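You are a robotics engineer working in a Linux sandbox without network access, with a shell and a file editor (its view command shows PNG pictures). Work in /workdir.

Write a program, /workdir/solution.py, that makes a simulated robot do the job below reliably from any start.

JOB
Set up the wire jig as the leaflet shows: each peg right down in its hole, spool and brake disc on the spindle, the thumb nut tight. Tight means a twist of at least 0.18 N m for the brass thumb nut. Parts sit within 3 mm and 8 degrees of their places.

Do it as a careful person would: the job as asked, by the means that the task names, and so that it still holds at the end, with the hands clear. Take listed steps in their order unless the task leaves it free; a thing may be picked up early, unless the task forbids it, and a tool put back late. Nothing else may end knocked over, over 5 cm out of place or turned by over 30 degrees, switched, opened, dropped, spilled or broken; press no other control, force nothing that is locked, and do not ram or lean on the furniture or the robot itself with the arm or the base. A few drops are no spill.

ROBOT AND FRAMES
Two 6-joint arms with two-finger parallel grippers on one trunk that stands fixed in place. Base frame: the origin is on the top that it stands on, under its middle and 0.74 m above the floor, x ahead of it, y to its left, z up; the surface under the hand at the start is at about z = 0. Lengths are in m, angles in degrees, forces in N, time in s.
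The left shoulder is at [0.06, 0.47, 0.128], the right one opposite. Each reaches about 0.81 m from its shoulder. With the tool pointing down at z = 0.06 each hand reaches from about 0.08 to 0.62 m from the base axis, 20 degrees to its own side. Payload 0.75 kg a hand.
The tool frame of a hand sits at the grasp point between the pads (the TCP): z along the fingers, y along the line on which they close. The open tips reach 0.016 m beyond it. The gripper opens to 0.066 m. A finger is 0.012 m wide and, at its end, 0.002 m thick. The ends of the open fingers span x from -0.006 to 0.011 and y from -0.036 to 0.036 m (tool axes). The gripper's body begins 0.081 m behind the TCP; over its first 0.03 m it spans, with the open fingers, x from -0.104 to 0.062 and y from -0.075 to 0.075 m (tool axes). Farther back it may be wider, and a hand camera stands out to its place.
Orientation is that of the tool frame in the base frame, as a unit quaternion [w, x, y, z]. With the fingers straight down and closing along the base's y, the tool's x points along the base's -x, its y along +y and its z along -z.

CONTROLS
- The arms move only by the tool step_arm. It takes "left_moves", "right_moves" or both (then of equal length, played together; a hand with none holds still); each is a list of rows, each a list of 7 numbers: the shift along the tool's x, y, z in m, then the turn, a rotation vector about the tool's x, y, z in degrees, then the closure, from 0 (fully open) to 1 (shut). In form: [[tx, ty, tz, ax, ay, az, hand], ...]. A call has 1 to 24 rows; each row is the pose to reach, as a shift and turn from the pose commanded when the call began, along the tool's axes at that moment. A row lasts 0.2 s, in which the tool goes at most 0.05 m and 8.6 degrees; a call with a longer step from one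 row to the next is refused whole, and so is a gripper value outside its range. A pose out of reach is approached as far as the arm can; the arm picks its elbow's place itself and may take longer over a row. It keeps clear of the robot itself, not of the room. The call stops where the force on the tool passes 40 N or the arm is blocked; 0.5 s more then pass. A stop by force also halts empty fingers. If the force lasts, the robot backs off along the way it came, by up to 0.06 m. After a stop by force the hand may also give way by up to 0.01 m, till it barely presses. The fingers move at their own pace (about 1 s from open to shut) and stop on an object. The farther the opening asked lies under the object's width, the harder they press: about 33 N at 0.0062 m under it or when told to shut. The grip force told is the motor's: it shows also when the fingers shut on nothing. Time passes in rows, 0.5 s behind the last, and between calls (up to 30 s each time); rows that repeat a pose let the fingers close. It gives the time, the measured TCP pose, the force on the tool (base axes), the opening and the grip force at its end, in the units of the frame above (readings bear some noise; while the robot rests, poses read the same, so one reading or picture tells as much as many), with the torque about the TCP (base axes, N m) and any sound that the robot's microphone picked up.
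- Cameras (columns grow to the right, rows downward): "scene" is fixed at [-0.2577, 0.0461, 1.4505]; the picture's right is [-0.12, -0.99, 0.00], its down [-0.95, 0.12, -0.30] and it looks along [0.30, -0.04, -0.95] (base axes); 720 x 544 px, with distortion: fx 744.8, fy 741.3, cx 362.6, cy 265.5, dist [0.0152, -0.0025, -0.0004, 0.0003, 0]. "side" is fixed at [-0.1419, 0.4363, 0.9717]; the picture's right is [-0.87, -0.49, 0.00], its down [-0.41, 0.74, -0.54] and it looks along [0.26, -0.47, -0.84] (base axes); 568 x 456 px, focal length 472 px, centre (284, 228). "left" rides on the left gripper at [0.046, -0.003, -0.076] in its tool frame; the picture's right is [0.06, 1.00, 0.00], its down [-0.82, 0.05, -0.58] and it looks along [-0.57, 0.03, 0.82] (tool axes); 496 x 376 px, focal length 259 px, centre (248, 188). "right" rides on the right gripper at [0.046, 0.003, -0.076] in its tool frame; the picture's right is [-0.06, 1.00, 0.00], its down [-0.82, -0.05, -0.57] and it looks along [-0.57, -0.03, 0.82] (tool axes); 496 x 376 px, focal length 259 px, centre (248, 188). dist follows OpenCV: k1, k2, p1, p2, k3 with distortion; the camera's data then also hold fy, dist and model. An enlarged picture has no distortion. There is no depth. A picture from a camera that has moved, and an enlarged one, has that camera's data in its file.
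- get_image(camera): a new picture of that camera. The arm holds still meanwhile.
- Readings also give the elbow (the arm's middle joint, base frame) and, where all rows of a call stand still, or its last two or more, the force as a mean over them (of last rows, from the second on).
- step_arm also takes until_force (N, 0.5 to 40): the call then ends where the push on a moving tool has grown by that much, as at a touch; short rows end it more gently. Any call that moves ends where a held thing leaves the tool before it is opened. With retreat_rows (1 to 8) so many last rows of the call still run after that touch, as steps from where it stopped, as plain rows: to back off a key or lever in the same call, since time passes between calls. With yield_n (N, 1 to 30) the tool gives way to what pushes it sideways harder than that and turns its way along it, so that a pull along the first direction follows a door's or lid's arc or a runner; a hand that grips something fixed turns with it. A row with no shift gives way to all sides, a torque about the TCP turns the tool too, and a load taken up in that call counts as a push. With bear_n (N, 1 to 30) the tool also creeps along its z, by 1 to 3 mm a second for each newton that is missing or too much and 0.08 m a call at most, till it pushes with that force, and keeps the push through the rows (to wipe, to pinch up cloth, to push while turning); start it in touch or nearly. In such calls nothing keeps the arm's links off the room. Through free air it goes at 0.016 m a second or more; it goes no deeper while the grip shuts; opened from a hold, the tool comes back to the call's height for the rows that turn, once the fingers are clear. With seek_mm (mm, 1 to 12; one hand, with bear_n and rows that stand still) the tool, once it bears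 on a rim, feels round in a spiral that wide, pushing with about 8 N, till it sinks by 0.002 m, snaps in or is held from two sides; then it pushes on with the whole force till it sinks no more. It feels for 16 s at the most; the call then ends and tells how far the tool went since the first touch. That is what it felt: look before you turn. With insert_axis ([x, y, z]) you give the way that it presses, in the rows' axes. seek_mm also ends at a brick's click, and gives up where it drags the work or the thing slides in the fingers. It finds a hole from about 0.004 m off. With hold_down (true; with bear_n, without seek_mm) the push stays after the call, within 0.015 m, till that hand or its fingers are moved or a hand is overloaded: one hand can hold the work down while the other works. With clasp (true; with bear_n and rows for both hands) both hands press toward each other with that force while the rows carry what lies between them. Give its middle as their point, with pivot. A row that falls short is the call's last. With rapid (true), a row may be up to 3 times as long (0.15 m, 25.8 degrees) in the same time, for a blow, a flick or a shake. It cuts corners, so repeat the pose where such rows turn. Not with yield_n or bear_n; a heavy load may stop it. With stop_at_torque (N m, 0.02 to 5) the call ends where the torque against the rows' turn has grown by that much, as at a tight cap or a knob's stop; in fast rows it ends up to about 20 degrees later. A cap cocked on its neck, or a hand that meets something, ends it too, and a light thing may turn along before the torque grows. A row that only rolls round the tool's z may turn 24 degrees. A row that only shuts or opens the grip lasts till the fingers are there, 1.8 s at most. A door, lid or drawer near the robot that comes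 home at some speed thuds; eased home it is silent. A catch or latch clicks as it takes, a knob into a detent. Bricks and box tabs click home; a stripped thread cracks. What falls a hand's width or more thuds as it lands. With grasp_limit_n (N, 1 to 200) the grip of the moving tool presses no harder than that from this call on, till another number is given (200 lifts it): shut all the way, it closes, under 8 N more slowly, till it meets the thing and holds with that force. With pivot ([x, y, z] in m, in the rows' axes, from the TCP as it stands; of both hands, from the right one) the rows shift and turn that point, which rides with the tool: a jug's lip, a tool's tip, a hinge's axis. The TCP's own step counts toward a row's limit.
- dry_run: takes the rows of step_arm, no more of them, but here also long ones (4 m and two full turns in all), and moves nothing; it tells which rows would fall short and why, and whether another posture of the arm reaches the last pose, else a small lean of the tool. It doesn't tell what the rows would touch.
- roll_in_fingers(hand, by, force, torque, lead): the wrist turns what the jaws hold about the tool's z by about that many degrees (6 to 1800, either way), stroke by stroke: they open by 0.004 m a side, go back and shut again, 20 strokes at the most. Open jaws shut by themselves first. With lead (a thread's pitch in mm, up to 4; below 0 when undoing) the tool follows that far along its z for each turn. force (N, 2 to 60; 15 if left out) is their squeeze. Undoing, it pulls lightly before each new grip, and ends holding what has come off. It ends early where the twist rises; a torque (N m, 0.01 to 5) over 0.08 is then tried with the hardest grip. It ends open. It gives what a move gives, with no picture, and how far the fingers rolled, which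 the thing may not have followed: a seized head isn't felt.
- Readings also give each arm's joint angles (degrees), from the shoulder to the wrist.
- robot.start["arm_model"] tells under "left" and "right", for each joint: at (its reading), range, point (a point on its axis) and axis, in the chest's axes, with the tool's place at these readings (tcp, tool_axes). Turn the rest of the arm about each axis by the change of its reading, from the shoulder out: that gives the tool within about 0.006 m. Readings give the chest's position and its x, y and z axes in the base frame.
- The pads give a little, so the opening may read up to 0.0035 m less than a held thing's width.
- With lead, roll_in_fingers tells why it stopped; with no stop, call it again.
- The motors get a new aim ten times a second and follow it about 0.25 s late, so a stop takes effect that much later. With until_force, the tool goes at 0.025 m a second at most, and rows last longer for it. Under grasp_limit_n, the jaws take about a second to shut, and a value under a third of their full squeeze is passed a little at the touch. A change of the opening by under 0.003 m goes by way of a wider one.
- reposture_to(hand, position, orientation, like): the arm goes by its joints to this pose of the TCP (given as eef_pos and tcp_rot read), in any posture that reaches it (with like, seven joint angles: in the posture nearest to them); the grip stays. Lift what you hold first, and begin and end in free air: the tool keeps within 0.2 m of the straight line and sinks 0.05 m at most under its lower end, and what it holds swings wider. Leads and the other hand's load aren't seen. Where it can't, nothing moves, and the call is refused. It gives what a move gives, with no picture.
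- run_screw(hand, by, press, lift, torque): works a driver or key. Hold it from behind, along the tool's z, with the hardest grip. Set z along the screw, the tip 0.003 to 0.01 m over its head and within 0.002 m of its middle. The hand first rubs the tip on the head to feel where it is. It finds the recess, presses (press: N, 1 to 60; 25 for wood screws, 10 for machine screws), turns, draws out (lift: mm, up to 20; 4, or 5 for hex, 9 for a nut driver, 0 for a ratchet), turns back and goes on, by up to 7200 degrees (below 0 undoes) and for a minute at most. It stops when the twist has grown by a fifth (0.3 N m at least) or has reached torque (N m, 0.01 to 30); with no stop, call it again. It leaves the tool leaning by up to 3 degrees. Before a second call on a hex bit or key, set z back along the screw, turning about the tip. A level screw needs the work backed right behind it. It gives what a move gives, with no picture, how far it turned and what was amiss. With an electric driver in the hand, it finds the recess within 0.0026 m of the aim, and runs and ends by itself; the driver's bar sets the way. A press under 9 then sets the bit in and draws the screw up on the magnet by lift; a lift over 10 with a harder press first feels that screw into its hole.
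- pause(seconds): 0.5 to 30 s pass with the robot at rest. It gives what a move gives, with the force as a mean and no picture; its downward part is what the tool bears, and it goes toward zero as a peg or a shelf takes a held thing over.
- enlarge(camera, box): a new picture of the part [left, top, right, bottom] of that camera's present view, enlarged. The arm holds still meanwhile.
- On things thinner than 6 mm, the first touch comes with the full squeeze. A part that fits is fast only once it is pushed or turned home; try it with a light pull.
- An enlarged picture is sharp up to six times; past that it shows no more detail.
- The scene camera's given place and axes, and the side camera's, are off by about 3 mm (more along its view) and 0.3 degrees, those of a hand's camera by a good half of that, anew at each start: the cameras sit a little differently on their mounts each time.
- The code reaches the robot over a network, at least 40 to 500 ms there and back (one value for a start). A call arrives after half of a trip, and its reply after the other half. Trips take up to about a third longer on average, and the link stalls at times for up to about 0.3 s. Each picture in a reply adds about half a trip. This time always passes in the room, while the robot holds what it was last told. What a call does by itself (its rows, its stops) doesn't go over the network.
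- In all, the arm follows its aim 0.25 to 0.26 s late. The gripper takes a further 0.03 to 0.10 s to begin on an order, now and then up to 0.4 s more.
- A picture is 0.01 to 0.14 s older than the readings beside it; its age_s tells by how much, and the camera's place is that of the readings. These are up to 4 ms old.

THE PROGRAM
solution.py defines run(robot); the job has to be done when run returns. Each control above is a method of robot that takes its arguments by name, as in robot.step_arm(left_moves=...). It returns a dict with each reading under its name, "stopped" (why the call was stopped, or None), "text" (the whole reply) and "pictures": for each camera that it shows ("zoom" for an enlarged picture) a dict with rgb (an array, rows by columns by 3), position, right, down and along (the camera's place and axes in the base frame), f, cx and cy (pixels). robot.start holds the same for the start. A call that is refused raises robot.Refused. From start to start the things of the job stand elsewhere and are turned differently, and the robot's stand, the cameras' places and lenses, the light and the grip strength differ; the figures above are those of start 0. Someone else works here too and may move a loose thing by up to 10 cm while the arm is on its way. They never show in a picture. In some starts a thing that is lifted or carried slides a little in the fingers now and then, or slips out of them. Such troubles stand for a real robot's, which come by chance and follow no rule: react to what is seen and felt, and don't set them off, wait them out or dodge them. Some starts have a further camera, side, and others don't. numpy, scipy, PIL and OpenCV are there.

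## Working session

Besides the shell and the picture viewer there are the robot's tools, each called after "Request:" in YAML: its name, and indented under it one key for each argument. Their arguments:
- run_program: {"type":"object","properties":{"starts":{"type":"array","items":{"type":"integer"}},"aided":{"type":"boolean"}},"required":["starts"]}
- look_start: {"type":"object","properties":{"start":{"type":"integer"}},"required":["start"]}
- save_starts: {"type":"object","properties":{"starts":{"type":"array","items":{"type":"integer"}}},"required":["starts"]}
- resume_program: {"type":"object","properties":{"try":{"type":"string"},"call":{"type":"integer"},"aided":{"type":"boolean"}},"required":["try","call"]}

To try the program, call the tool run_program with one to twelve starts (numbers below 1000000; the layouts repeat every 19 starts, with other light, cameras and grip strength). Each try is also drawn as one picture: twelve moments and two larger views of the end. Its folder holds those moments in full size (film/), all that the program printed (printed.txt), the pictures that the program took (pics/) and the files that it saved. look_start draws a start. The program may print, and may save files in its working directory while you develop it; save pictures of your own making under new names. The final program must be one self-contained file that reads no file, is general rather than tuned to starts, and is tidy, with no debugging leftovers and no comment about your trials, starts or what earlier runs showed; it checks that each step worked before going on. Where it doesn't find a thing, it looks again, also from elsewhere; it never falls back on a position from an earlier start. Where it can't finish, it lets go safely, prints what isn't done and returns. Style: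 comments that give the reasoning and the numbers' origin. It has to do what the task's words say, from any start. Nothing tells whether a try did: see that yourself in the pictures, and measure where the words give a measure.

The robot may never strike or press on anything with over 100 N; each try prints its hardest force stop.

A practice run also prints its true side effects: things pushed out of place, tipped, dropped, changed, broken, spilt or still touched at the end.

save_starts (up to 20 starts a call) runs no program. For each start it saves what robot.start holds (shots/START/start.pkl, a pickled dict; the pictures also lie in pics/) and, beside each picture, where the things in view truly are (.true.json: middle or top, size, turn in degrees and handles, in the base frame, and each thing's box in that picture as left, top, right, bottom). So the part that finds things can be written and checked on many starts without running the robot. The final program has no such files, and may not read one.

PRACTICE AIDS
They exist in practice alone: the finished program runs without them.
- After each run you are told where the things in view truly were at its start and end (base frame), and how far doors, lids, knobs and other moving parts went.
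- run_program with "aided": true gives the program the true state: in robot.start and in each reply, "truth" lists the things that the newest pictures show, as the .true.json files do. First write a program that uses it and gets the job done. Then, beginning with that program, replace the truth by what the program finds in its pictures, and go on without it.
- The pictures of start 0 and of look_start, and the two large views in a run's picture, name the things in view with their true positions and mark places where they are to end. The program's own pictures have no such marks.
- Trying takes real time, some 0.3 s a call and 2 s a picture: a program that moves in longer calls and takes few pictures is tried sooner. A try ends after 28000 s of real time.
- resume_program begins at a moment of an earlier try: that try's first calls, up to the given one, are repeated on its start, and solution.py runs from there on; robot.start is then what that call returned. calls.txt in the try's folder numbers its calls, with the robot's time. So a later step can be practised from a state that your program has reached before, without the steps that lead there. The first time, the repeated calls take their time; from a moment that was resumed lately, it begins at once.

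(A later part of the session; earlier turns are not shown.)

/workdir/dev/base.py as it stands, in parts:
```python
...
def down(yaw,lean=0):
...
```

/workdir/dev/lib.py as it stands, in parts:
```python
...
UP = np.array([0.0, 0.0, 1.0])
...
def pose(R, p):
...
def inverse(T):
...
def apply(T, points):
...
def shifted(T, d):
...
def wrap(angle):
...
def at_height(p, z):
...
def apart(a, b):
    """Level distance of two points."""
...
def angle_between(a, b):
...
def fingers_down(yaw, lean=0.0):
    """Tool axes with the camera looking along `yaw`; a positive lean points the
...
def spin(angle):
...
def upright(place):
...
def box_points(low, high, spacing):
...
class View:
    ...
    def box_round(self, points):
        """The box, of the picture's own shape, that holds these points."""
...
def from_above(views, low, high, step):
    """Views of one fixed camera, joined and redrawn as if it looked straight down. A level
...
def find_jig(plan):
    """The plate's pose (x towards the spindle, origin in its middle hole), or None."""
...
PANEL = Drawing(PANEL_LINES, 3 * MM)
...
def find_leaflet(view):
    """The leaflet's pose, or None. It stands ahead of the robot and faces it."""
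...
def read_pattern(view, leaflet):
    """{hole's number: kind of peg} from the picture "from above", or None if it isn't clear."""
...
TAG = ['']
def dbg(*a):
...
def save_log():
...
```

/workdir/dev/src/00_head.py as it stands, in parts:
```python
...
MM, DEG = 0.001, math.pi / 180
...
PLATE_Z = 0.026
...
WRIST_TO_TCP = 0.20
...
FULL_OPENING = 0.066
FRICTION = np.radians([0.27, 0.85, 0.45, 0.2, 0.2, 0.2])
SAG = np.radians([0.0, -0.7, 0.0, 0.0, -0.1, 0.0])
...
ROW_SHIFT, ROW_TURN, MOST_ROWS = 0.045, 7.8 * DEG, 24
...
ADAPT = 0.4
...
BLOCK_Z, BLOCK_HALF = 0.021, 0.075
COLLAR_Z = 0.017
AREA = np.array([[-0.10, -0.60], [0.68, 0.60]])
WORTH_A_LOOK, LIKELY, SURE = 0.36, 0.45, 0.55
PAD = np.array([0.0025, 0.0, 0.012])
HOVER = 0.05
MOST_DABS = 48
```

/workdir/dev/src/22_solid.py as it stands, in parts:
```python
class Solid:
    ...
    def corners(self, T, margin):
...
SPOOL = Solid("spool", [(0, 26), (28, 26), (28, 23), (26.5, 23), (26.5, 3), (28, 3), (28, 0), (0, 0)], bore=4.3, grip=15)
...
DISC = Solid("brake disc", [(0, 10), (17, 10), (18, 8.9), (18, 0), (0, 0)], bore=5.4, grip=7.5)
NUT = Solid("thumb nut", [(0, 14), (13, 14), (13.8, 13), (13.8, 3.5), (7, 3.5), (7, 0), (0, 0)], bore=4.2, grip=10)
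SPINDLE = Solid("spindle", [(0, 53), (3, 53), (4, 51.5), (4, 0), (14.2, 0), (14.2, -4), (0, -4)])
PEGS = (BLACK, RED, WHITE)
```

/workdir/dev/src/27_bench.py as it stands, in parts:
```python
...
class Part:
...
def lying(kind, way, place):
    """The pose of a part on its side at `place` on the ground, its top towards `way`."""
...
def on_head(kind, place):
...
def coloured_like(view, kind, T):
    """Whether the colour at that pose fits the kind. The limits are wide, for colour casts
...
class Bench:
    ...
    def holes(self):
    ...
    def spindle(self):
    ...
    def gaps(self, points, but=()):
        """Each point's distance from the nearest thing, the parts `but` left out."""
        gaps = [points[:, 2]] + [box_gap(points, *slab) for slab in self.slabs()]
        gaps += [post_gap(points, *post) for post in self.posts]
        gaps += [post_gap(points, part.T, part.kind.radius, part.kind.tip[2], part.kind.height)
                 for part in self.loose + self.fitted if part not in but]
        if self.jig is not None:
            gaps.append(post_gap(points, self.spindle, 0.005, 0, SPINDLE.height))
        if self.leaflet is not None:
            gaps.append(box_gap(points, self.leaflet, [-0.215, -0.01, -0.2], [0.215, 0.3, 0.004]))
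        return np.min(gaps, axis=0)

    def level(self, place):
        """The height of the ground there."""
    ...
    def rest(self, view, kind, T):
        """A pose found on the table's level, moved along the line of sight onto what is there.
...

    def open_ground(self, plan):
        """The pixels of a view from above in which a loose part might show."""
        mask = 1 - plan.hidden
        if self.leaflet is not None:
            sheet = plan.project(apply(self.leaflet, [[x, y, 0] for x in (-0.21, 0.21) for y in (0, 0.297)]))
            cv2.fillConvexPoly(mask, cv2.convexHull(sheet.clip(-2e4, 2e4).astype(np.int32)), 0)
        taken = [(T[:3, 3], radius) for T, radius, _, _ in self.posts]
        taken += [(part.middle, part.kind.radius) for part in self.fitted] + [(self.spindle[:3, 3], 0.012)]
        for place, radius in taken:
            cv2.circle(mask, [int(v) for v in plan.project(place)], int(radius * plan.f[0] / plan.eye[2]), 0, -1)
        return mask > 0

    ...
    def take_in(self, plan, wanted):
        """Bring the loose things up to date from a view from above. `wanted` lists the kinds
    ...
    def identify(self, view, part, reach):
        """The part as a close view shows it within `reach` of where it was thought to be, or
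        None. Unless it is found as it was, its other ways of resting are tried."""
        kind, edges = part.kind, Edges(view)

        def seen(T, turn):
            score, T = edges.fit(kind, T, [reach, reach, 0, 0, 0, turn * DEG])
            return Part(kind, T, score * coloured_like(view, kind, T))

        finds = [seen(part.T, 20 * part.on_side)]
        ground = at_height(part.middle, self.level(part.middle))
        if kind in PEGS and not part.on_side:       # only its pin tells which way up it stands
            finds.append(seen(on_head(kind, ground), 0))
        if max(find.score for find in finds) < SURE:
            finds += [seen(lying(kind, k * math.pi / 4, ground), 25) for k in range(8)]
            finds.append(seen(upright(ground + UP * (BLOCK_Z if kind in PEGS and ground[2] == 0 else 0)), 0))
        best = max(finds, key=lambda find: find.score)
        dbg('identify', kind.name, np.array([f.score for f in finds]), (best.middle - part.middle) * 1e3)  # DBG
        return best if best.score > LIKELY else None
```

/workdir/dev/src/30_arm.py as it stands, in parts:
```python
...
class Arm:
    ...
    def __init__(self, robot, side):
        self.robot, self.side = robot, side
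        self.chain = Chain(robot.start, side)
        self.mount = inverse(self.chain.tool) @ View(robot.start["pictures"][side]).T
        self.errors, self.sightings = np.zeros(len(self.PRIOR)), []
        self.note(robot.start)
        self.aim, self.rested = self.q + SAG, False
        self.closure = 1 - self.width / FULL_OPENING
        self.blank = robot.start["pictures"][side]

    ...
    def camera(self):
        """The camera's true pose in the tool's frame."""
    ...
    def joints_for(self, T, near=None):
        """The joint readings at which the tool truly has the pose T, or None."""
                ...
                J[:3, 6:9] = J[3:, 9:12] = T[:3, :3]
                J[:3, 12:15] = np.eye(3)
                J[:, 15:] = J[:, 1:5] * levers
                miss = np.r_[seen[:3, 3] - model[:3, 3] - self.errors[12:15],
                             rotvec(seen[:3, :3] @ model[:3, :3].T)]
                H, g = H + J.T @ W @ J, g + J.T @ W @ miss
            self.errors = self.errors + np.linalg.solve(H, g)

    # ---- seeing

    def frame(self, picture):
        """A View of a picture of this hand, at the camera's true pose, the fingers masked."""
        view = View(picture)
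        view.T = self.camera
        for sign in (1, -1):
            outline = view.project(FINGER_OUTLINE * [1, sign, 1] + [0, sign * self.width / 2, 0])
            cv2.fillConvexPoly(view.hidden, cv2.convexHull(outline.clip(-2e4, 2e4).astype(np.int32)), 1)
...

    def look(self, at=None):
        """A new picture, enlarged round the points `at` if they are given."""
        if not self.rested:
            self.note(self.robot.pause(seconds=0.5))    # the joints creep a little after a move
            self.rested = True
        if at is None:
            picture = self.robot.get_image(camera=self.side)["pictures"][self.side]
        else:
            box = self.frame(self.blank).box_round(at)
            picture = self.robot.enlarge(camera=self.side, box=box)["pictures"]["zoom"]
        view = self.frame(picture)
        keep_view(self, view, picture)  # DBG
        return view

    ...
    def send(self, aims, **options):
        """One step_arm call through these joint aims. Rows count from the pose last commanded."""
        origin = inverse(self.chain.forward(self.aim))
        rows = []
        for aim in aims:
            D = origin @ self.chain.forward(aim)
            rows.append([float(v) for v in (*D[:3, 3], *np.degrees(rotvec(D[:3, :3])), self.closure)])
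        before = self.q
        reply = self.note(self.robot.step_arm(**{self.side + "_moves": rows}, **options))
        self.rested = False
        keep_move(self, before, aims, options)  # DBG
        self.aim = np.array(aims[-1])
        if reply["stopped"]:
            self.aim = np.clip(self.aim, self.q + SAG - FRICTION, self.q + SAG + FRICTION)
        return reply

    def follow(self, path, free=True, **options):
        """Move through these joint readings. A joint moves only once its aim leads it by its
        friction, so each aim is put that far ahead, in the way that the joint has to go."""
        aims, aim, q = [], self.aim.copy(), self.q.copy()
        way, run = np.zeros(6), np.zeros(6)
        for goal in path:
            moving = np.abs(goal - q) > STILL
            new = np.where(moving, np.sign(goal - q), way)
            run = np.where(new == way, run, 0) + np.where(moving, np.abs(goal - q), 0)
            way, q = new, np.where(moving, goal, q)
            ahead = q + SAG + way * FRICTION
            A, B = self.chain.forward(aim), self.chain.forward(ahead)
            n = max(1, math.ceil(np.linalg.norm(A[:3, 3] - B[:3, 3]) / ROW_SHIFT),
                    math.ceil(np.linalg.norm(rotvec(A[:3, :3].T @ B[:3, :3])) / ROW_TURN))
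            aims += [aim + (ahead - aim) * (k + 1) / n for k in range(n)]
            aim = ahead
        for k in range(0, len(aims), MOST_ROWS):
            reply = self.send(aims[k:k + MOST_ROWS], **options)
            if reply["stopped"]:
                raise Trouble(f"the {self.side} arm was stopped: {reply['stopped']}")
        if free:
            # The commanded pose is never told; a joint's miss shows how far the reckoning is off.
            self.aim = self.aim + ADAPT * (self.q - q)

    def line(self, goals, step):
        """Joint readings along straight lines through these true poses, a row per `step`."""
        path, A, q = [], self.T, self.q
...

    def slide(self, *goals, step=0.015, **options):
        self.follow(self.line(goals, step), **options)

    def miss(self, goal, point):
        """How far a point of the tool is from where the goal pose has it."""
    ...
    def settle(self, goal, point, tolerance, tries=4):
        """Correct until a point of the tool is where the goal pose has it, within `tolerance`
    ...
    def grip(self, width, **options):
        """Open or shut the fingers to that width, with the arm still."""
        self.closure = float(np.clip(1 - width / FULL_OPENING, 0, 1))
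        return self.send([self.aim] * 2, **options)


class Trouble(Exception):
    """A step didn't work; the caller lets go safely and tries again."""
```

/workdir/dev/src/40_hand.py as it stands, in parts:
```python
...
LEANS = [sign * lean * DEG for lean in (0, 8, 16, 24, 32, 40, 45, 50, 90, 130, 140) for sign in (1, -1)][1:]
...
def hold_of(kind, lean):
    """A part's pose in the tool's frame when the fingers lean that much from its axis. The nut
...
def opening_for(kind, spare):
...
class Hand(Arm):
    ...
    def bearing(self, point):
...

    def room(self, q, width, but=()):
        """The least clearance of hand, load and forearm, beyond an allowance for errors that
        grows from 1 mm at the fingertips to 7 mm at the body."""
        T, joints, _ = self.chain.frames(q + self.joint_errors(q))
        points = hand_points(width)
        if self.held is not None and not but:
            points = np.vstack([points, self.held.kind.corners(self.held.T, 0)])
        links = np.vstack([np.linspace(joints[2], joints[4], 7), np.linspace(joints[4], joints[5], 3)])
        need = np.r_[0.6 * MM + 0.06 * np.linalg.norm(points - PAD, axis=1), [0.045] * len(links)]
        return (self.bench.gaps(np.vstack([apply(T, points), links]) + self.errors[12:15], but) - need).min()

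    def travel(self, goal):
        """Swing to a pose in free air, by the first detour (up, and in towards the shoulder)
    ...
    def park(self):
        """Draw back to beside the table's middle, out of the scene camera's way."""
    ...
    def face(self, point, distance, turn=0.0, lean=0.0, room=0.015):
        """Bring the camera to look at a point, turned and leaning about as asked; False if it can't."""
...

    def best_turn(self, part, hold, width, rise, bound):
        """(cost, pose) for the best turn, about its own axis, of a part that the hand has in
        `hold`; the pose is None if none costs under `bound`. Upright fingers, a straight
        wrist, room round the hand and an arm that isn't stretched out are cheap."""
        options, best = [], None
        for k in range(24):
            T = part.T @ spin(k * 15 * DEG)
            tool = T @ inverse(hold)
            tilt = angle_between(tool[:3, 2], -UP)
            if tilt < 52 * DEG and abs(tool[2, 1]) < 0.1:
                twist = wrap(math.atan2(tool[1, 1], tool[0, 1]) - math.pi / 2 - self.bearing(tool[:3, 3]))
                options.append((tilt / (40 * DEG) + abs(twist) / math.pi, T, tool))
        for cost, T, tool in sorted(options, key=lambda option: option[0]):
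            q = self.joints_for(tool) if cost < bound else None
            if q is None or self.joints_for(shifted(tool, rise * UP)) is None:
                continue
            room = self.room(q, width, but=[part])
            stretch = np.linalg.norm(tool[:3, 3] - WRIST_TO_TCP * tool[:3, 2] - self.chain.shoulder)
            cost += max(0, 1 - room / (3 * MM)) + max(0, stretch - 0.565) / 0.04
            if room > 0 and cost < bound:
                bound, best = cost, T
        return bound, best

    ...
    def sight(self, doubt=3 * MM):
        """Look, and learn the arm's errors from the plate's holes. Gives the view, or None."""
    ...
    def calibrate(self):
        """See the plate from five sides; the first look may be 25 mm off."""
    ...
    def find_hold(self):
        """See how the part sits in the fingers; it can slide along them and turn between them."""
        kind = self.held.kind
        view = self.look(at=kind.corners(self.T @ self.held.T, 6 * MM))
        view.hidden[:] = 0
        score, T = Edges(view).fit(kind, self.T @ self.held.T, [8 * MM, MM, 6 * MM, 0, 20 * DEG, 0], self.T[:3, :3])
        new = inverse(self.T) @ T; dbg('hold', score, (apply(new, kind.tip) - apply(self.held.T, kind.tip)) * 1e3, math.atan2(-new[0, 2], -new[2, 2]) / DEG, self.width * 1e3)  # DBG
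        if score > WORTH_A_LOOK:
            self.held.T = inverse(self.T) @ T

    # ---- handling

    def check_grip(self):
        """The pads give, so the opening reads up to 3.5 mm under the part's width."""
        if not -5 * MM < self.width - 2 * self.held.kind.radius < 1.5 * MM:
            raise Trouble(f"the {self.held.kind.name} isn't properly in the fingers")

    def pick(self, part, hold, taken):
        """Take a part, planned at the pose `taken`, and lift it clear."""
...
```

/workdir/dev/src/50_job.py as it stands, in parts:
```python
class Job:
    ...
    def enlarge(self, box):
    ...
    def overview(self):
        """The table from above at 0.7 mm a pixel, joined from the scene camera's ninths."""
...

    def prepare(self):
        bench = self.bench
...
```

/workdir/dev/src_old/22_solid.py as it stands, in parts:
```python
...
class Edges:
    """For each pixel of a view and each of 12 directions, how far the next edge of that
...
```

```bash
cd /workdir/dev
python3 - <<'E'
def sub(f,a,b,n=1):
    s=open(f).read(); assert a in s,(f,a); open(f,'w').write(s.replace(a,b,n))
sub('src/00_head.py','COLLAR_Z = 0.017','COLLAR_Z = 0.018\nTHREAD_RUN, THREAD_PITCH = 0.007, 0.00125')
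sub('src/22_solid.py','[(0, 53), (3, 53), (4, 51.5), (4, 0), (14.2, 0), (14.2, -4), (0, -4)]','[(0, 52), (4, 52), (4, 0), (0, 0)]')
sub('src/22_solid.py','[(0, 14), (13, 14), (13.8, 13), (13.8, 3.5)','[(0, 14), (12.8, 14), (13.7, 13), (13.7, 3.5)')
f='src/30_arm.py'
sub(f,'self.aim, self.rested = self.q + SAG, False','self.aim, self.friction, self.rested = self.q + SAG, FRICTION, False')
sub(f,'self.q + SAG - FRICTION, self.q + SAG + FRICTION)','self.q + SAG - self.friction, self.q + SAG + self.friction)')
sub(f,'ahead = q + SAG + way * FRICTION','ahead = q + SAG + way * self.friction')
sub(f,'''        if reply["stopped"]:
            self.aim = np.clip(self.aim, self.q + SAG - self.friction, self.q + SAG + self.friction)
        return reply
''','''        if reply["stopped"]:
            self.aim = np.clip(self.aim, self.q + SAG - self.friction, self.q + SAG + self.friction)
            raise Trouble(f"the {self.side} arm was stopped: {reply['stopped']}")
''')
sub(f,'''            reply = self.send(aims[k:k + MOST_ROWS], **options)
            if reply["stopped"]:
                raise Trouble(f"the {self.side} arm was stopped: {reply['stopped']}")
''','''            self.send(aims[k:k + MOST_ROWS])
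''')
sub(f,'def follow(self, path, free=True, **options):','def follow(self, path, free=True):')
sub(f,'''            self.aim = self.aim + ADAPT * (self.q - q)
''','''            self.aim = self.aim + ADAPT * (self.q - q)
            beyond = np.clip((self.q - q) * way, -0.5 * DEG, 0.5 * DEG) * (run > 0.5 * DEG)
            self.friction = np.clip(self.friction - 0.1 * beyond, 0.3 * FRICTION, 2 * FRICTION)
''')
sub(f,'''step=0.015, **options):
        self.follow(self.line(goals, step), **options)''','''step=0.015, free=True):
        self.follow(self.line(goals, step), free)''')
sub(f,'''        return self.send([self.aim] * 2, **options)
''','''        self.send([self.aim] * 2, **options)

    def relax(self):
        """Stop pressing: aim each joint at where it is."""
        self.send([self.q + SAG] * 2)

    def roll(self, angle):
        """Turn the wrist alone to that reading; gives the twist on it, as a mean at rest."""
        aim = np.r_[self.aim[:5], angle]
        rows = math.ceil(abs(angle - self.aim[5]) / (22 * DEG))     # such a row may turn 24 degrees
        self.send([*np.linspace(self.aim, aim, rows + 1)[1:], aim, aim])
        return -self.reply[self.side + "_ft_torque"][2]
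''')
sub(f,'return -self.reply[self.side + "_ft_torque"][2]','return self.reply[self.side + "_ft_torque"][2]')
f='src/27_bench.py'
sub(f,'gaps = [points[:, 2]] + [box_gap','gaps = [box_gap')
sub(f,'''"""Each point's distance from the nearest thing, the parts `but` left out."""''','''"""Each point's distance from the nearest thing on the table, the parts `but` left out."""''')
sub(f,"if kind in PEGS and not part.on_side:       # only its pin tells which way up it stands\n            finds.append(seen(on_head(kind, ground), 0))",
"""if kind in (*PEGS, NUT) and not part.on_side:       # only a pin or boss tells which way up it is
            finds.append(seen(on_head(kind, ground) if part.T[2, 2] > 0 else upright(ground), 0))""")
sub(f,'''    def open_ground(self, plan):''','''    def clearings(self, near):
        """Places on the table to set a part down, the roomiest first; 9 cm is room enough."""
        spots = box_points([0.14, -0.34, 0], [0.44, 0.34, 0], 0.04)
        room = np.minimum(self.gaps(spots), 0.09) - 0.1 * np.linalg.norm(spots - near, axis=1)
        return spots[np.argsort(-room)]

    def open_ground(self, plan):''')
f='src/40_hand.py'
sub(f,'''        return (self.bench.gaps(np.vstack([apply(T, points), links]) + self.errors[12:15], but) - need).min()''',
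'''        points = np.vstack([apply(T, points), links]) + self.errors[12:15]
        return (np.minimum(self.bench.gaps(points, but), points[:, 2]) - need).min()''')
s=open(f).read(); i=s.index('    # ---- handling')
s=s[:i]+'''    def check_seat(self, view, kind, seat):
        """How far above its seat a view shows the part, or None if it isn't there."""
        score, T = Edges(view).fit(kind, shifted(seat, 3 * MM * UP), [0.7 * MM, 0.7 * MM, 5 * MM, 0, 0, 0])
        dbg('seated', kind.name, score, (T[:3, 3] - seat[:3, 3]) * 1e3, coloured_like(view, kind, T), self.reply['time'])  # DBG
        return T[2, 3] - seat[2, 3] if score > LIKELY and coloured_like(view, kind, T) else None

    # ---- handling

    def holds(self, kind):
        """The pads give, so the opening reads up to 3.5 mm under the part's width."""
        return self.closure > 0.9 and -4.5 * MM < self.width - 2 * kind.radius < MM

    def check_grip(self):
        if not self.holds(self.held.kind):
            raise Trouble(f"the {self.held.kind.name} has slipped")

    def grasp(self, part, hold, taken):
        """Shut the fingers on a part, as planned for it at the pose `taken`."""
        kind, goal = part.kind, taken @ inverse(hold)
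        self.closure = 1 - opening_for(kind, 8 * MM) / FULL_OPENING
        self.travel(shifted(goal, HOVER * UP))
        seen = self.bench.identify(self.look(), part, 4 * MM)
        if seen is None or abs(seen.T[2, 2] - part.T[2, 2]) > 0.5:
            raise Trouble(f"the {kind.name} is no longer where it was")
        goal = seen.T @ inverse(part.T) @ goal
        above = shifted(goal, 0.022 * UP)
        self.slide(above)
        self.settle(above, PAD, 1.5 * MM)
        self.slide(goal, step=6 * MM)
        self.settle(goal, PAD, MM)
        dbg('at grasp', self.miss(goal, PAD) * 1e3)  # DBG
        if np.linalg.norm(self.miss(goal, PAD)) > 4 * MM:
            raise Trouble(f"the fingers don't get round the {kind.name}")
        self.relax()
        self.grip(0, grasp_limit_n=200)
        if not self.holds(kind):
            raise Trouble(f"the fingers didn't shut on the {kind.name}")
        self.held = Part(kind, hold.copy())
        self.held.T[[0, 2], 3] += (self.T[:3, :3].T @ self.miss(goal, PAD))[[0, 2]]

    def rise(self, height=HOVER):
        """Straight up, at first slowly, for a pin to leave its hole or the fingers a part."""
        here = self.T
        self.slide(shifted(here, 0.016 * UP), step=4 * MM, free=False)
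        self.slide(shifted(here, height * UP))

    def release(self):
        self.relax()
        self.grip(self.width + 0.012)
        self.held = None
        self.rise()

    def tool_for(self, T, rise=0.0):
        """The tool's pose that puts the held part at the pose T, or that much above it."""
        return shifted(T, rise * UP) @ inverse(self.held.T)

    def offset(self, T):
        """How far the held part's lower end is from where the pose T has it."""
        return -self.miss(self.tool_for(T), apply(self.held.T, self.held.kind.tip))

    def set_down(self, T):
        """Put the held part on the table at the pose T."""
        self.travel(self.tool_for(T, 0.03))
        self.find_hold()
        self.slide(self.tool_for(T, -MM), step=4 * MM, free=False)
        self.release()

    def thread(self, seat, depth):
        """Bring the held part to the mouth of its hole, or the spindle's end, `depth` above its
        seat, and down. A move lands about 0.6 mm off by chance and the chamfers catch 0.8 mm,
        so the part is dabbed down till it sinks; each miss makes the hole less likely there."""
        spots, bias = box_points([-5, -5, 0], [5, 5, 0], 0.25) * MM, np.zeros(3)
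        r = np.linalg.norm(spots, axis=1)
        belief = np.exp(-0.5 * (r / (0.6 * MM)) ** 2) + 0.03 * np.exp(-0.5 * (r / (2 * MM)) ** 2)
        self.travel(self.tool_for(seat, depth + 0.025))
        for dab in range(MOST_DABS):
            if dab % 5 == 0:
                seat = self.line_up(seat, depth)
            aim = spots[cv2.GaussianBlur(belief.reshape(41, 41), (0, 0), 2.5).argmax()]
            self.slide(shifted(self.tool_for(seat, depth + 6 * MM), aim - bias), step=5 * MM)
            self.slide(shifted(self.tool_for(seat, depth - 6 * MM), aim - bias), step=3 * MM, free=False)
            landed = at_height(self.offset(seat), 0)
            dbg('dab', dab, aim[:2] * 1e3, (self.offset(seat) - depth * UP) * 1e3, self.reply[self.side + '_contact_force'])  # DBG
            if self.offset(seat)[2] < depth - 3.5 * MM and self.push_home(shifted(seat, landed)):
                return seat
            bias += 0.25 * (landed - aim)
            belief *= 1 - 0.8 / (1 + np.exp((np.linalg.norm(spots - landed, axis=1) - 0.7 * MM) / (0.2 * MM)))
        raise Trouble(f"the {self.held.kind.name} doesn't go in")

    def line_up(self, seat, depth):
        """Just over the mouth, look at the plate and at the part in the fingers. Gives the seat,
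        turned anew if the part has so shifted that the hand would touch something."""
        self.slide(self.tool_for(seat, depth + 0.014))
        self.check_grip()
        self.sight()
        self.find_hold()
        kind, width = self.held.kind, opening_for(self.held.kind, 5 * MM)
        q = self.joints_for(self.tool_for(seat))
        if q is None or self.room(q, width, load=False) < -1.5 * MM:
            _, seat = self.best_turn(seat, self.held.T, width, 9.0)
            if seat is None:
                raise Trouble(f"the {kind.name} has shifted too far in the fingers")
            self.travel(self.tool_for(seat, depth + 0.025))
        return seat

    def push_home(self, seat):
        """Lower a part that has entered till it rests; True if it is then seen to be down."""
        for press in (3, 6, 9):
            self.slide(self.tool_for(seat, -press * MM), step=4 * MM, free=False)
            dbg('push', self.offset(seat) * 1e3, self.reply[self.side + '_contact_force'])  # DBG
            if self.offset(seat)[2] < 1.5 * MM:
                break
        self.find_hold()
        return self.offset(seat)[2] < 3 * MM

    def screw_down(self, seat):
        """Run the nut, which is held at its thread's start, down in strokes of the wrist. A light
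        grip (11 N, which slips at about 0.2 N m) guards the thread. Once that slips, the full
        grip goes on in small steps to 0.34 N m beyond the wrist's own friction: the 0.18 asked
        for, the thread's drag, and three times the reading's noise."""
        def sweep(step):
            q = self.q.copy()
            while abs(q[5] + step) < 160 * DEG and self.room(np.r_[q[:5], q[5] + step], 0.042, load=False) > 0:
                q[5] += step
            return q[5]

        low, high = sweep(-5 * DEG), sweep(5 * DEG)
        left, friction, snug = max(0, self.offset(seat)[2]), [], False
        self.grip(0, grasp_limit_n=11)
        self.roll(high)
        for _ in range(math.ceil(2.5 * THREAD_RUN / THREAD_PITCH * 2 * math.pi / max(high - low, 1))):
            self.relax()
            self.held = None
            self.grip(0.042)
            friction.append(-self.roll(low))
            goal = pose(fingers_down(math.atan2(self.T[1, 1], self.T[0, 1]) - math.pi / 2),
                        seat[:3, 3] + (NUT.grip + PAD[2] + left) * UP)
            self.settle(goal, PAD, 0.8 * MM, tries=2)
            self.relax()
            self.grip(0, grasp_limit_n=200 if snug else 11)
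            dbg('stroke', snug, left * 1e3, self.miss(goal, PAD) * 1e3, self.width * 1e3, friction[-1], low / DEG, high / DEG)  # DBG
            if not self.holds(NUT):
                raise Trouble("the fingers didn't shut on the thumb nut")
            if snug:
                twists = [0]
                for angle in self.aim[5] + np.arange(3, 70, 2) * DEG:
                    twists.append(self.roll(angle) - np.mean(friction))
                    if np.mean(twists[-2:]) > 0.34:
                        dbg('tight', np.array(twists))  # DBG
                        return self.release()
                dbg('not tight', np.array(twists))  # DBG
                snug = False
            else:
                self.slide(shifted(self.T, -1.5 * MM * UP), free=False)
                twist = self.roll(high) - np.mean(friction)
                dbg('twist', twist, self.reply[self.side + '_contact_force'])  # DBG
                snug, left = twist > 0.15, max(0, left - THREAD_PITCH * (high - low) / (2 * math.pi))
        raise Trouble("the thumb nut doesn't come tight")
'''
s=s.replace('def room(self, q, width, but=()):','def room(self, q, width, load=True, but=()):').replace('if self.held is not None and not but:','if self.held is not None and load:')
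i=s.index('    def best_turn('); j=s.index('    # ---- seeing')
s=s[:i]+'''    def best_turn(self, place, hold, width, bound, but=()):
        """(cost, pose) for the best turn, about its own axis, of a part at the pose `place` that
        the hand has in `hold`; the pose is None if none costs under `bound`. Upright fingers, a
        straight wrist, room round the hand and an arm that isn't stretched out are cheap."""
        options, best = [], None
        for k in range(24):
            T = place @ spin(k * 15 * DEG)
            tool = T @ inverse(hold)
            tilt = angle_between(tool[:3, 2], -UP)
            if tilt < 52 * DEG and abs(tool[2, 1]) < 0.1:
                twist = wrap(math.atan2(tool[1, 1], tool[0, 1]) - math.pi / 2 - self.bearing(tool[:3, 3]))
                options.append((tilt / (40 * DEG) + abs(twist) / math.pi, T, tool))
        for cost, T, tool in sorted(options, key=lambda option: option[0]):
            q = self.joints_for(tool) if cost < bound else None
            if q is None or self.joints_for(shifted(tool, HOVER * UP)) is None:
                continue
            room = self.room(q, width, load=False, but=but)
            stretch = np.linalg.norm(tool[:3, 3] - WRIST_TO_TCP * tool[:3, 2] - self.chain.shoulder)
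            cost += 0.5 * max(0, 1 - room / (2 * MM)) + max(0, stretch - 0.565) / 0.04
            if room > 0 and cost < bound:
                bound, best = cost, T
        return bound, best

    def plan(self, part, target):
        """(hold, part's pose, target's pose), both turned to suit the hand, for taking a part
        to a target pose without changing the grip; None if there is no such way."""
        kind, best, bound = part.kind, None, 9.0
        # Fingers that take a lying part askew need 2 mm more to clear the ground.
        start, end = (shifted(T, 2 * MM * (abs(T[2, 2]) < 0.5) * UP) for T in (part.T, target))
        for lean in [0] if kind is NUT and target[2, 3] > PLATE_Z else LEANS:
            hold = hold_of(kind, lean)
            first, taken = self.best_turn(start, hold, opening_for(kind, 8 * MM), bound, [part])
            if taken is not None:
                second, put = self.best_turn(end, hold, opening_for(kind, 5 * MM), bound - first, [part])
                if put is not None:
                    best, bound = (hold, taken, pose(put[:3, :3], target[:3, 3])), first + second
        dbg('plan', self.side, kind.name, bound, None if best is None else math.atan2(-best[0][0, 2], -best[0][2, 2]) / DEG)  # DBG
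        return best

'''+s[j:]
open(f,'w').write(s)
s=open('src/50_job.py').read(); i=s.index('    def prepare(self):')
s=s[:i]+'''    def from_hand(self, hand, point):
        """The table round a point from above, joined from the quarters of a hand's camera."""
        if not hand.face(point, 0.3, lean=-25 * DEG):
            return None
        views = [hand.look(at=box) for box in quarters(hand.frame(hand.blank).size)]
        return from_above(views, point[:2] - 0.17, point[:2] + 0.17, 0.7 * MM)

    def prepare(self):
        """Find the leaflet and the jig, read the pattern, and list the steps."""
        bench = self.bench
        TAG[0] = 'prepare'  # DBG
        bench.leaflet = find_leaflet(self.scene)
        plan = self.overview()
        bench.jig = find_jig(plan)
        panel = apply(bench.leaflet, PANEL.points)
        pattern = read_pattern(self.enlarge(self.scene.box_round(np.vstack([panel + 0.015, panel - 0.015]))), bench.leaflet)
        dbg('pattern', {k: v.name[0] for k, v in pattern.items()}, bench.jig[:3, 3] * 1e3)  # DBG
        self.steps = [Part(kind, upright(bench.holes[hole])) for kind in PEGS for hole in pattern if pattern[hole] is kind]
        height = COLLAR_Z
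        for kind in (SPOOL, DISC, NUT):
            self.steps.append(Part(kind, upright(at_height(bench.spindle[:3, 3], height))))
            height += kind.height
        bench.take_in(plan, self.wanted())

    def wanted(self):
        return [step.kind for step in self.steps if step not in self.bench.fitted]

    def use(self, hand):
        for other in self.hands:
            if other is not hand:
                other.park()
        if len(hand.sightings) < 3:
            TAG[0] = 'calibrate'  # DBG
            hand.calibrate()
        return hand

    def nearest_hand(self, point):
        return min(self.hands, key=lambda hand: apart(hand.chain.shoulder, point))

    def searches(self):
        """Ever wider ways of finding the loose parts anew."""
        TAG[0] = 'search'  # DBG
        yield self.overview()
        for point in SEARCH_POINTS:
            plan = self.from_hand(self.use(self.nearest_hand(point)), point)
            if plan is not None:
                yield plan

    def inspect(self, part, reach):
        """Look at a listed part from close by, and correct or drop its entry."""
        hand = self.use(self.nearest_hand(part.middle))
        TAG[0] = 'locate'  # DBG
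        hand.closure = 0.0
        seen = self.bench.identify(hand.look(), part, reach) if hand.face(part.middle, 0.18) else None
        self.bench.loose = [other for other in self.bench.loose if other is not part] + [seen] * (seen is not None)
        return seen

    def locate(self, kind):
        """A loose part of the kind. One that has fallen on the jig comes first: it is in the way."""
        def listed():
            parts = [part for part in self.bench.loose if part.kind is kind]
            return sorted(parts, key=lambda part: -part.score - 0.3 * (self.bench.level(part.middle) == PLATE_Z))

        for part in listed()[:1]:
            if seen := self.inspect(part, 7 * MM):
                return seen
        for plan in self.searches():
            self.bench.take_in(plan, self.wanted())
            for part in listed()[:4]:
                if seen := self.inspect(part, 0.014):
                    return seen
        raise Trouble(f"no {kind.name} is to be found")

    def stations(self, part):
        """Poses in which a part might be set down to be taken anew: upright, in a free hole or
        on the table, else on its side."""
        kind, bench = part.kind, self.bench
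        clearings = bench.clearings(part.middle)[:3]
        if kind in PEGS:
            gaps = bench.gaps(bench.holes + 0.03 * UP, but=[part]) - 0.02 * bench.holes[:, 0]
            standing = [upright(bench.holes[k]) for k in np.argsort(-gaps)[:5]]
        else:
            standing = [upright(place) for place in clearings]
        return standing, [lying(kind, k * math.pi / 4, place) for place in clearings for k in range(8)]

    def route(self, part, seat):
        """(hand, plan) to take a part to its seat, or else to where it can be taken better."""
        hands = sorted(self.hands, key=lambda hand: apart(hand.chain.shoulder, part.middle))
        standing, fallen = self.stations(part)
        for target in [seat, *standing, *fallen]:
            for hand in hands:
                plan = hand.plan(part, target) if apart(target[:3, 3], part.middle) > 0.01 or target is seat else None
                if plan and (target[2, 2] > 0.5 or any(other.plan(Part(part.kind, target), goal)
                                                       for other in hands for goal in [seat, *standing[:2]])):
                    return hand, plan
        raise Trouble(f"the {part.kind.name} can't be reached as it lies")

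    def fit(self, step):
        """Take a part to its place; where need be, by way of up to three other places."""
        kind, bench = step.kind, self.bench
        for _ in range(4):
            part = self.locate(kind)
            hand, (hold, taken, put) = self.route(part, step.T)
            self.use(hand)
            TAG[0] = 'pick'  # DBG
            hand.grasp(part, hold, taken)
            bench.loose.remove(part)
            hand.rise()
            hand.check_grip()
            TAG[0] = 'thread'  # DBG
            home = np.allclose(put[:3, 3], step.T[:3, 3])
            if kind in PEGS and put[2, 2] > 0.5:
                hand.thread(put, -kind.tip[2])
                hand.release()
            elif not home:
                hand.set_down(put)
            else:
                start = shifted(put, THREAD_RUN * (kind is NUT) * UP)
                hand.thread(start, COLLAR_Z + SPINDLE.height - start[2, 3])
                hand.screw_down(put) if kind is NUT else hand.release()
            if home:
                return hand
            bench.loose.append(Part(kind, put))
        raise Trouble(f"no good grip on the {kind.name} was found")

    def is_done(self, step, hand):
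        TAG[0] = 'verify'  # DBG
        for turn in (None, 0, 50):
            if turn is None or hand.face(step.middle, 0.17, turn * DEG, 10 * DEG):
                height = hand.check_seat(hand.sight() or hand.look(), step.kind, step.T)
                if height is not None and height < 2.5 * MM:
                    return True
        return False

    def let_go(self):
        """After trouble: put down what a hand still holds, and get the hands up."""
        for hand in self.hands:
            try:
                if hand.held is not None and hand.holds(hand.held.kind):
                    hand.rise(0.065)
                    T = hand.T @ hand.held.T
                    place = self.bench.clearings(T[:3, 3])[0]
                    hand.set_down(shifted(T, place - at_height(T[:3, 3], hand.held.kind.corners(T, 0)[:, 2].min())))
            except Trouble as trouble:
                print(trouble)
            hand.held = None
            if hand.closure > 0.9 or hand.T[2, 3] < 0.09:
                hand.release()

    def do(self, step):
        for attempt in range(6):
            try:
                dbg('==', step.kind.name, attempt, self.hands[0].reply['time'])  # DBG
                if self.is_done(step, self.fit(step)):
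                    self.bench.fitted.append(step)
                    return True
            except Trouble as trouble:
                print(trouble)
                self.let_go()
        return False


def quarters(size):
    """Four boxes that cover a picture and overlap a little."""
    return [[float(v) for v in (*(corner * size), *((corner + 0.54) * size))]
            for corner in box_points([0, 0, 0], [0.46, 0.46, 0], 1)[:, :2]]


SEARCH_POINTS = np.array([[0.12, 0.22, 0], [0.36, 0.26, 0], [0.24, 0.02, 0], [0.1, -0.2, 0], [0.36, -0.28, 0]])
'''
open('src/50_job.py','w').write(s)
f='src/30_arm.py'
sub(f,'''    def look(self, at=None):
        """A new picture, enlarged round the points `at` if they are given."""''','''    def look(self, box=None):
        """A new picture; with a box, that part of it enlarged."""''')
sub(f,'''        if at is None:''','''        if box is None:''')
sub(f,'''            box = self.frame(self.blank).box_round(at)\n''','')
sub('src/40_hand.py','view = self.look(at=kind.corners(self.T @ self.held.T, 6 * MM))','view = self.look(self.frame(self.blank).box_round(kind.corners(self.T @ self.held.T, 6 * MM)))')
sub('src/50_job.py','hand.look(at=box)','hand.look(box)')
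E
cat > run.py <<'E'
def run(robot):
  try:
    J=Job(robot); J.prepare()
    for step in J.steps: J.do(step)
    for h in J.hands: h.park()
    print('friction',[np.round(h.friction/DEG,2) for h in J.hands]); print('DONE',len(J.bench.fitted))
  finally: save_log()
E
./build.sh run.py; python3 -c "import lib"
```

```text
(no output)
```

Request:
run_program:
  starts: [0,3]

```text
start 0: the program ran to its end; ended at 1157 s after 827 calls; force stops 0; side effects: none; picture: runs/014_start0/film.png
truly, at the start (base frame, m): large black peg middle [0.145, 0.293, 0.025], turned -115.0 degrees; large black peg middle [0.149, 0.181, 0.025], turned -115.0 degrees; medium red peg middle [0.078, 0.268, 0.025], turned -115.0 degrees; medium red peg middle [0.19, 0.272, 0.025], turned -115.0 degrees; medium red peg middle [0.103, 0.202, 0.025], turned -115.0 degrees; small white peg middle [0.099, 0.314, 0.025], turned -115.0 degrees; small white peg middle [0.169, 0.227, 0.025], turned -115.0 degrees; small white peg middle [0.058, 0.223, 0.025], turned -115.0 degrees; small white peg middle [0.124, 0.248, 0.025], turned -115.0 degrees; jig wire spool middle [0.017, -0.218, 0.013], turned -88.0 degrees; brake disc middle [0.195, -0.263, 0.005], turned 74.0 degrees; brass thumb nut middle [0.122, -0.251, 0.007], turned 94.0 degrees; brass wire spool middle [0.48, -0.545, 0.013], turned -90.0 degrees; copper wire spool middle [0.51, -0.465, 0.013], turned -90.0 degrees; peg block middle [0.124, 0.248, 0.011], turned -115.0 degrees; leaflet middle [0.463, -0.013, 0.133], turned -89.0 degrees
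truly, at the end (base frame, m): large black peg middle [0.207, 0.017, 0.03], turned -130.0 degrees; large black peg middle [0.207, -0.047, 0.03], turned -115.0 degrees; medium red peg middle [0.175, -0.079, 0.03], turned -117.0 degrees; medium red peg middle [0.175, 0.049, 0.03], turned -130.0 degrees; medium red peg middle [0.111, -0.015, 0.03], turned -130.0 degrees; small white peg middle [0.1, 0.312, 0.025], turned -114.0 degrees; small white peg middle [0.143, 0.017, 0.03], turned -130.0 degrees; small white peg middle [0.239, -0.015, 0.03], turned -100.0 degrees; small white peg middle [0.143, -0.047, 0.03], turned -115.0 degrees; jig wire spool middle [0.175, -0.143, 0.031], turned -119.0 degrees; brake disc middle [0.175, -0.143, 0.049], turned 89.0 degrees; brass thumb nut middle [0.175, -0.143, 0.061], turned 75.0 degrees; peg block middle [0.125, 0.246, 0.011], turned -114.0 degrees; brass wire spool middle [0.48, -0.545, 0.013], turned -90.0 degrees; copper wire spool middle [0.51, -0.465, 0.013], turned -90.0 degrees
8 0.16] [10.2  10.04  0.  ]
block 0.14 [ 108.94 -178.05   21.  ]
block 0.12 [  39.8  -258.06   21.  ]
block 0.09 [ 142.14 -273.33   21.  ]
block 0.07 [ 145.91 -109.23   21.  ]
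loose thu0.37(192,72,0)
identify thumb nut [0.17 0.09 0.06 0.   0.16 0.07 0.07 0.19 0.08 0.14] [ 1.55 10.67  0.  ]
block 0.13 [ 206.21 -267.8    21.  ]
block 0.11 [ 281.7  -271.41   21.  ]
block 0.09 [ 292.97 -356.86   21.  ]
block 0.08 [ 214.94 -345.41   21.  ]
loose
no thumb nut is to be found
== thumb nut 5 1052.10
block 0.87 [133.49 242.74  21.  ]
block 0.52 [157.58   5.71  21.  ]
block 0.51 [ 197.56 -111.48   21.  ]
block 0.42 [513.24 475.82  21.  ]
loose thu0.71(139,74,0) thu0.62(236,73,0) thu0.54(173,74,0) thu0.38(85,4,0)
identify thumb nut [0.21 0.12 0.05 0.18 0.12 0.13 0.09 0.21 0.12 0.18] [-10.14   9.05  -0.  ]
identify thumb nut [0.25 0.09 0.17 0.24 0.18 0.13 0.06 0.24 0.2  0.16] [10.12  8.53  0.  ]
identify thumb nut [0.2  0.09 0.06 0.2  0.08 0.12 0.08 0.18 0.09 0.15] [-2.67  8.28  0.  ]
identify thumb nut [0.34 0.35 0.   0.14 0.25 0.43 0.   0.   0.   0.15] [ 5.68  2.57 -0.  ]
block 0.98 [134.48 241.59  21.  ]
block 0.38 [ -4.61 298.28  21.  ]
block 0.28 [102.59 171.22  21.  ]
block 0.30 [185.32 160.02  21.  ]
loose
block 0.36 [470.15 235.81  21.  ]
block 0.27 [366.97 115.76  21.  ]
block 0.22 [289.84 204.82  21.  ]
block 0.16 [398.87 271.1   21.  ]
loose thu0.36(200,217,0)
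identify thumb nut [0.12 0.09 0.06 0.08 0.14 0.06 0.07 0.06 0.11 0.08] [-11.51  -6.77  21.  ]
block 0.59 [194.91   3.56  21.  ]
block 0.36 [288.85   3.77  21.  ]
block 0.38 [179.35 109.73  21.  ]
block 0.34 [289.19 -72.34  21.  ]
loose thu0.47(115,69,0) thu0.42(223,68,0) thu0.41(158,68,0) thu0.40(190,68,0)
identify thumb nut [0.26 0.22 0.17 0.26 0.2  0.34 0.17 0.25 0.11 0.21] [-12.86 -10.25   0.  ]
identify thumb nut [0.18 0.14 0.1  0.17 0.11 0.1  0.07 0.19 0.13 0.15] [ 0.39 -6.34  0.  ]
identify thumb nut [0.16 0.17 0.08 0.16 0.13 0.15 0.07 0.19 0.1  0.17] [ 0.04 -6.79  0.  ]
identify thumb nut [0.16 0.16 0.   0.17 0.   0.15 0.   0.19 0.   0.14] [-0.36 -6.83  0.  ]
block 0.14 [ 109.01 -178.07   21.  ]
block 0.11 [ 112.85 -265.89   21.  ]
block 0.10 [  26.63 -250.82   21.  ]
block 0.07 [ -40.65 -312.72   21.  ]
loose
block 0.15 [ 275.03 -267.8    21.  ]
block 0.10 [ 300.08 -353.93   21.  ]
block 0.08 [ 198.21 -250.18   21.  ]
block 0.08 [ 214.64 -369.72   21.  ]
loose
no thumb nut is to be found
friction [array([0.25, 0.38, 0.36, 0.07, 0.15, 0.2 ]), array([0.53, 0.26, 0.28, 0.14, 0.14, 0.37])]
DONE 11

start 3: the program crashed; ended at 358 s after 281 calls; force stops 0; side effects: none; picture: runs/014_start3/film.png
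truly, at the start (base frame, m): large black peg middle [0.329, 0.305, 0.025], turned -78.0 degrees; large black peg middle [0.399, 0.217, 0.025], turned -78.0 degrees; medium red peg middle [0.29, 0.245, 0.025], turned -78.0 degrees; medium red peg middle [0.378, 0.315, 0.025], turned -78.0 degrees; medium red peg middle [0.35, 0.207, 0.025], turned -78.0 degrees; small white peg middle [0.28, 0.294, 0.025], turned -78.0 degrees; small white peg middle [0.388, 0.266, 0.025], turned -78.0 degrees; small white peg middle [0.322, 0.139, 0.006], turned 11.0 degrees; small white peg middle [0.339, 0.256, 0.025], turned -78.0 degrees; jig wire spool middle [0.198, -0.316, 0.013], turned 34.0 degrees; brake disc middle [0.368, -0.321, 0.005], turned 31.0 degrees; brass thumb nut middle [0.208, -0.432, 0.007], turned -78.0 degrees; peg block middle [0.339, 0.256, 0.011], turned -78.0 degrees; leaflet middle [0.543, -0.059, 0.133], turned -90.0 degrees
truly, at the end (base frame, m): large black peg middle [0.307, 0.017, 0.03], turned -108.0 degrees; large black peg middle [0.307, -0.047, 0.03], turned -108.0 degrees; medium red peg middle [0.275, 0.049, 0.03], turned -91.0 degrees; medium red peg middle [0.275, -0.079, 0.03], turned -123.0 degrees; medium red peg middle [0.211, -0.015, 0.03], turned -108.0 degrees; small white peg middle [0.243, 0.017, 0.03], turned -93.0 degrees; small white peg middle [0.243, -0.047, 0.03], turned -123.0 degrees; small white peg middle [0.168, 0.181, 0.006], turned 90.0 degrees; small white peg middle [0.339, 0.255, 0.025], turned -78.0 degrees; jig wire spool middle [0.198, -0.316, 0.013], turned 34.0 degrees; brake disc middle [0.368, -0.321, 0.005], turned 31.0 degrees; brass thumb nut middle [0.208, -0.432, 0.007], turned -78.0 degrees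; peg block middle [0.339, 0.255, 0.011], turned -78.0 degrees; leaflet middle [0.543, -0.059, 0.133], turned -90.0 degrees; brass wire spool middle [0.58, -0.545, 0.013], turned -90.0 degrees; copper wire spool middle [0.61, -0.465, 0.013], turned -90.0 degrees
01] -0.03 10.80
sight 8 [0.01 0.24 0.3 ] [0.01 0.23 0.27]
seated white peg 0.49 [-0.03  0.51  4.23] True 293.10
sight 8 [-0.21  0.    0.25] [-0.2   0.01  0.24]
seated white peg 0.55 [ 0.57 -0.09  0.  ] True 296.60
== white peg 0 296.60
identify white peg [0.58] [ 0.39 -0.73  0.  ]
plan left white peg 9.00 None
plan right white peg 9.00 None
plan left white peg 9.00 None
plan right white peg 9.00 None
plan left white peg 9.00 None
plan right white peg 9.00 None
plan left white peg 9.00 None
plan right white peg 9.00 None
plan left white peg 9.00 None
plan right white peg 9.00 None
plan left white peg 9.00 None
plan right white peg 9.00 None
plan left white peg 0.54 90.00
plan left white peg 4.21 -50.00
identify white peg [0.63] [-0.65  0.03  0.  ]
at grasp [-0.57  0.25  0.08]
hold 0.44 [-0.17 -0.19  1.8 ] 90.96 10.80
identify white peg [0.61] [1.5  0.88 0.  ]
plan left white peg 4.21 -50.00
identify white peg [0.   0.   0.17 0.19 0.19 0.47 0.2  0.22 0.   0.12] [0.99 0.47 0.  ]
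Traceback (most recent call last):
  File "solution.py", line 1540, in run
    for step in J.steps: J.do(step)
                         ~~~~^^^^^^
  File "solution.py", line 1506, in do
    if self.is_done(step, self.fit(step)):
                          ~~~~~~~~^^^^^^
  File "solution.py", line 1458, in fit
    hand.grasp(part, hold, taken)
    ~~~~~~~~~~^^^^^^^^^^^^^^^^^^^
  File "solution.py", line 1196, in grasp
    self.settle(above, PAD, 1.5 * MM)
    ~~~~~~~~~~~^^^^^^^^^^^^^^^^^^^^^^
  File "solution.py", line 974, in settle
    self.slide(goal)
    ~~~~~~~~~~^^^^^^
  File "solution.py", line 961, in slide
    self.follow(self.line(goals, step), free)
    ~~~~~~~~~~~^^^^^^^^^^^^^^^^^^^^^^^^^^^^^^
  File "solution.py", line 939, in follow
    self.send(aims[k:k + MOST_ROWS])
    ~~~~~~~~~^^^^^^^^^^^^^^^^^^^^^^^
  File "solution.py", line 914, in send
    reply = self.note(self.robot.step_arm(**{self.side + "_moves": rows}, **options))
                      ~~~~~~~~~~~~~~~~~~~^^^^^^^^^^^^^^^^^^^^^^^^^^^^^^^^^^^^^^^^^^^
Refused: row 1 steps farther than a row can; nothing moved
```

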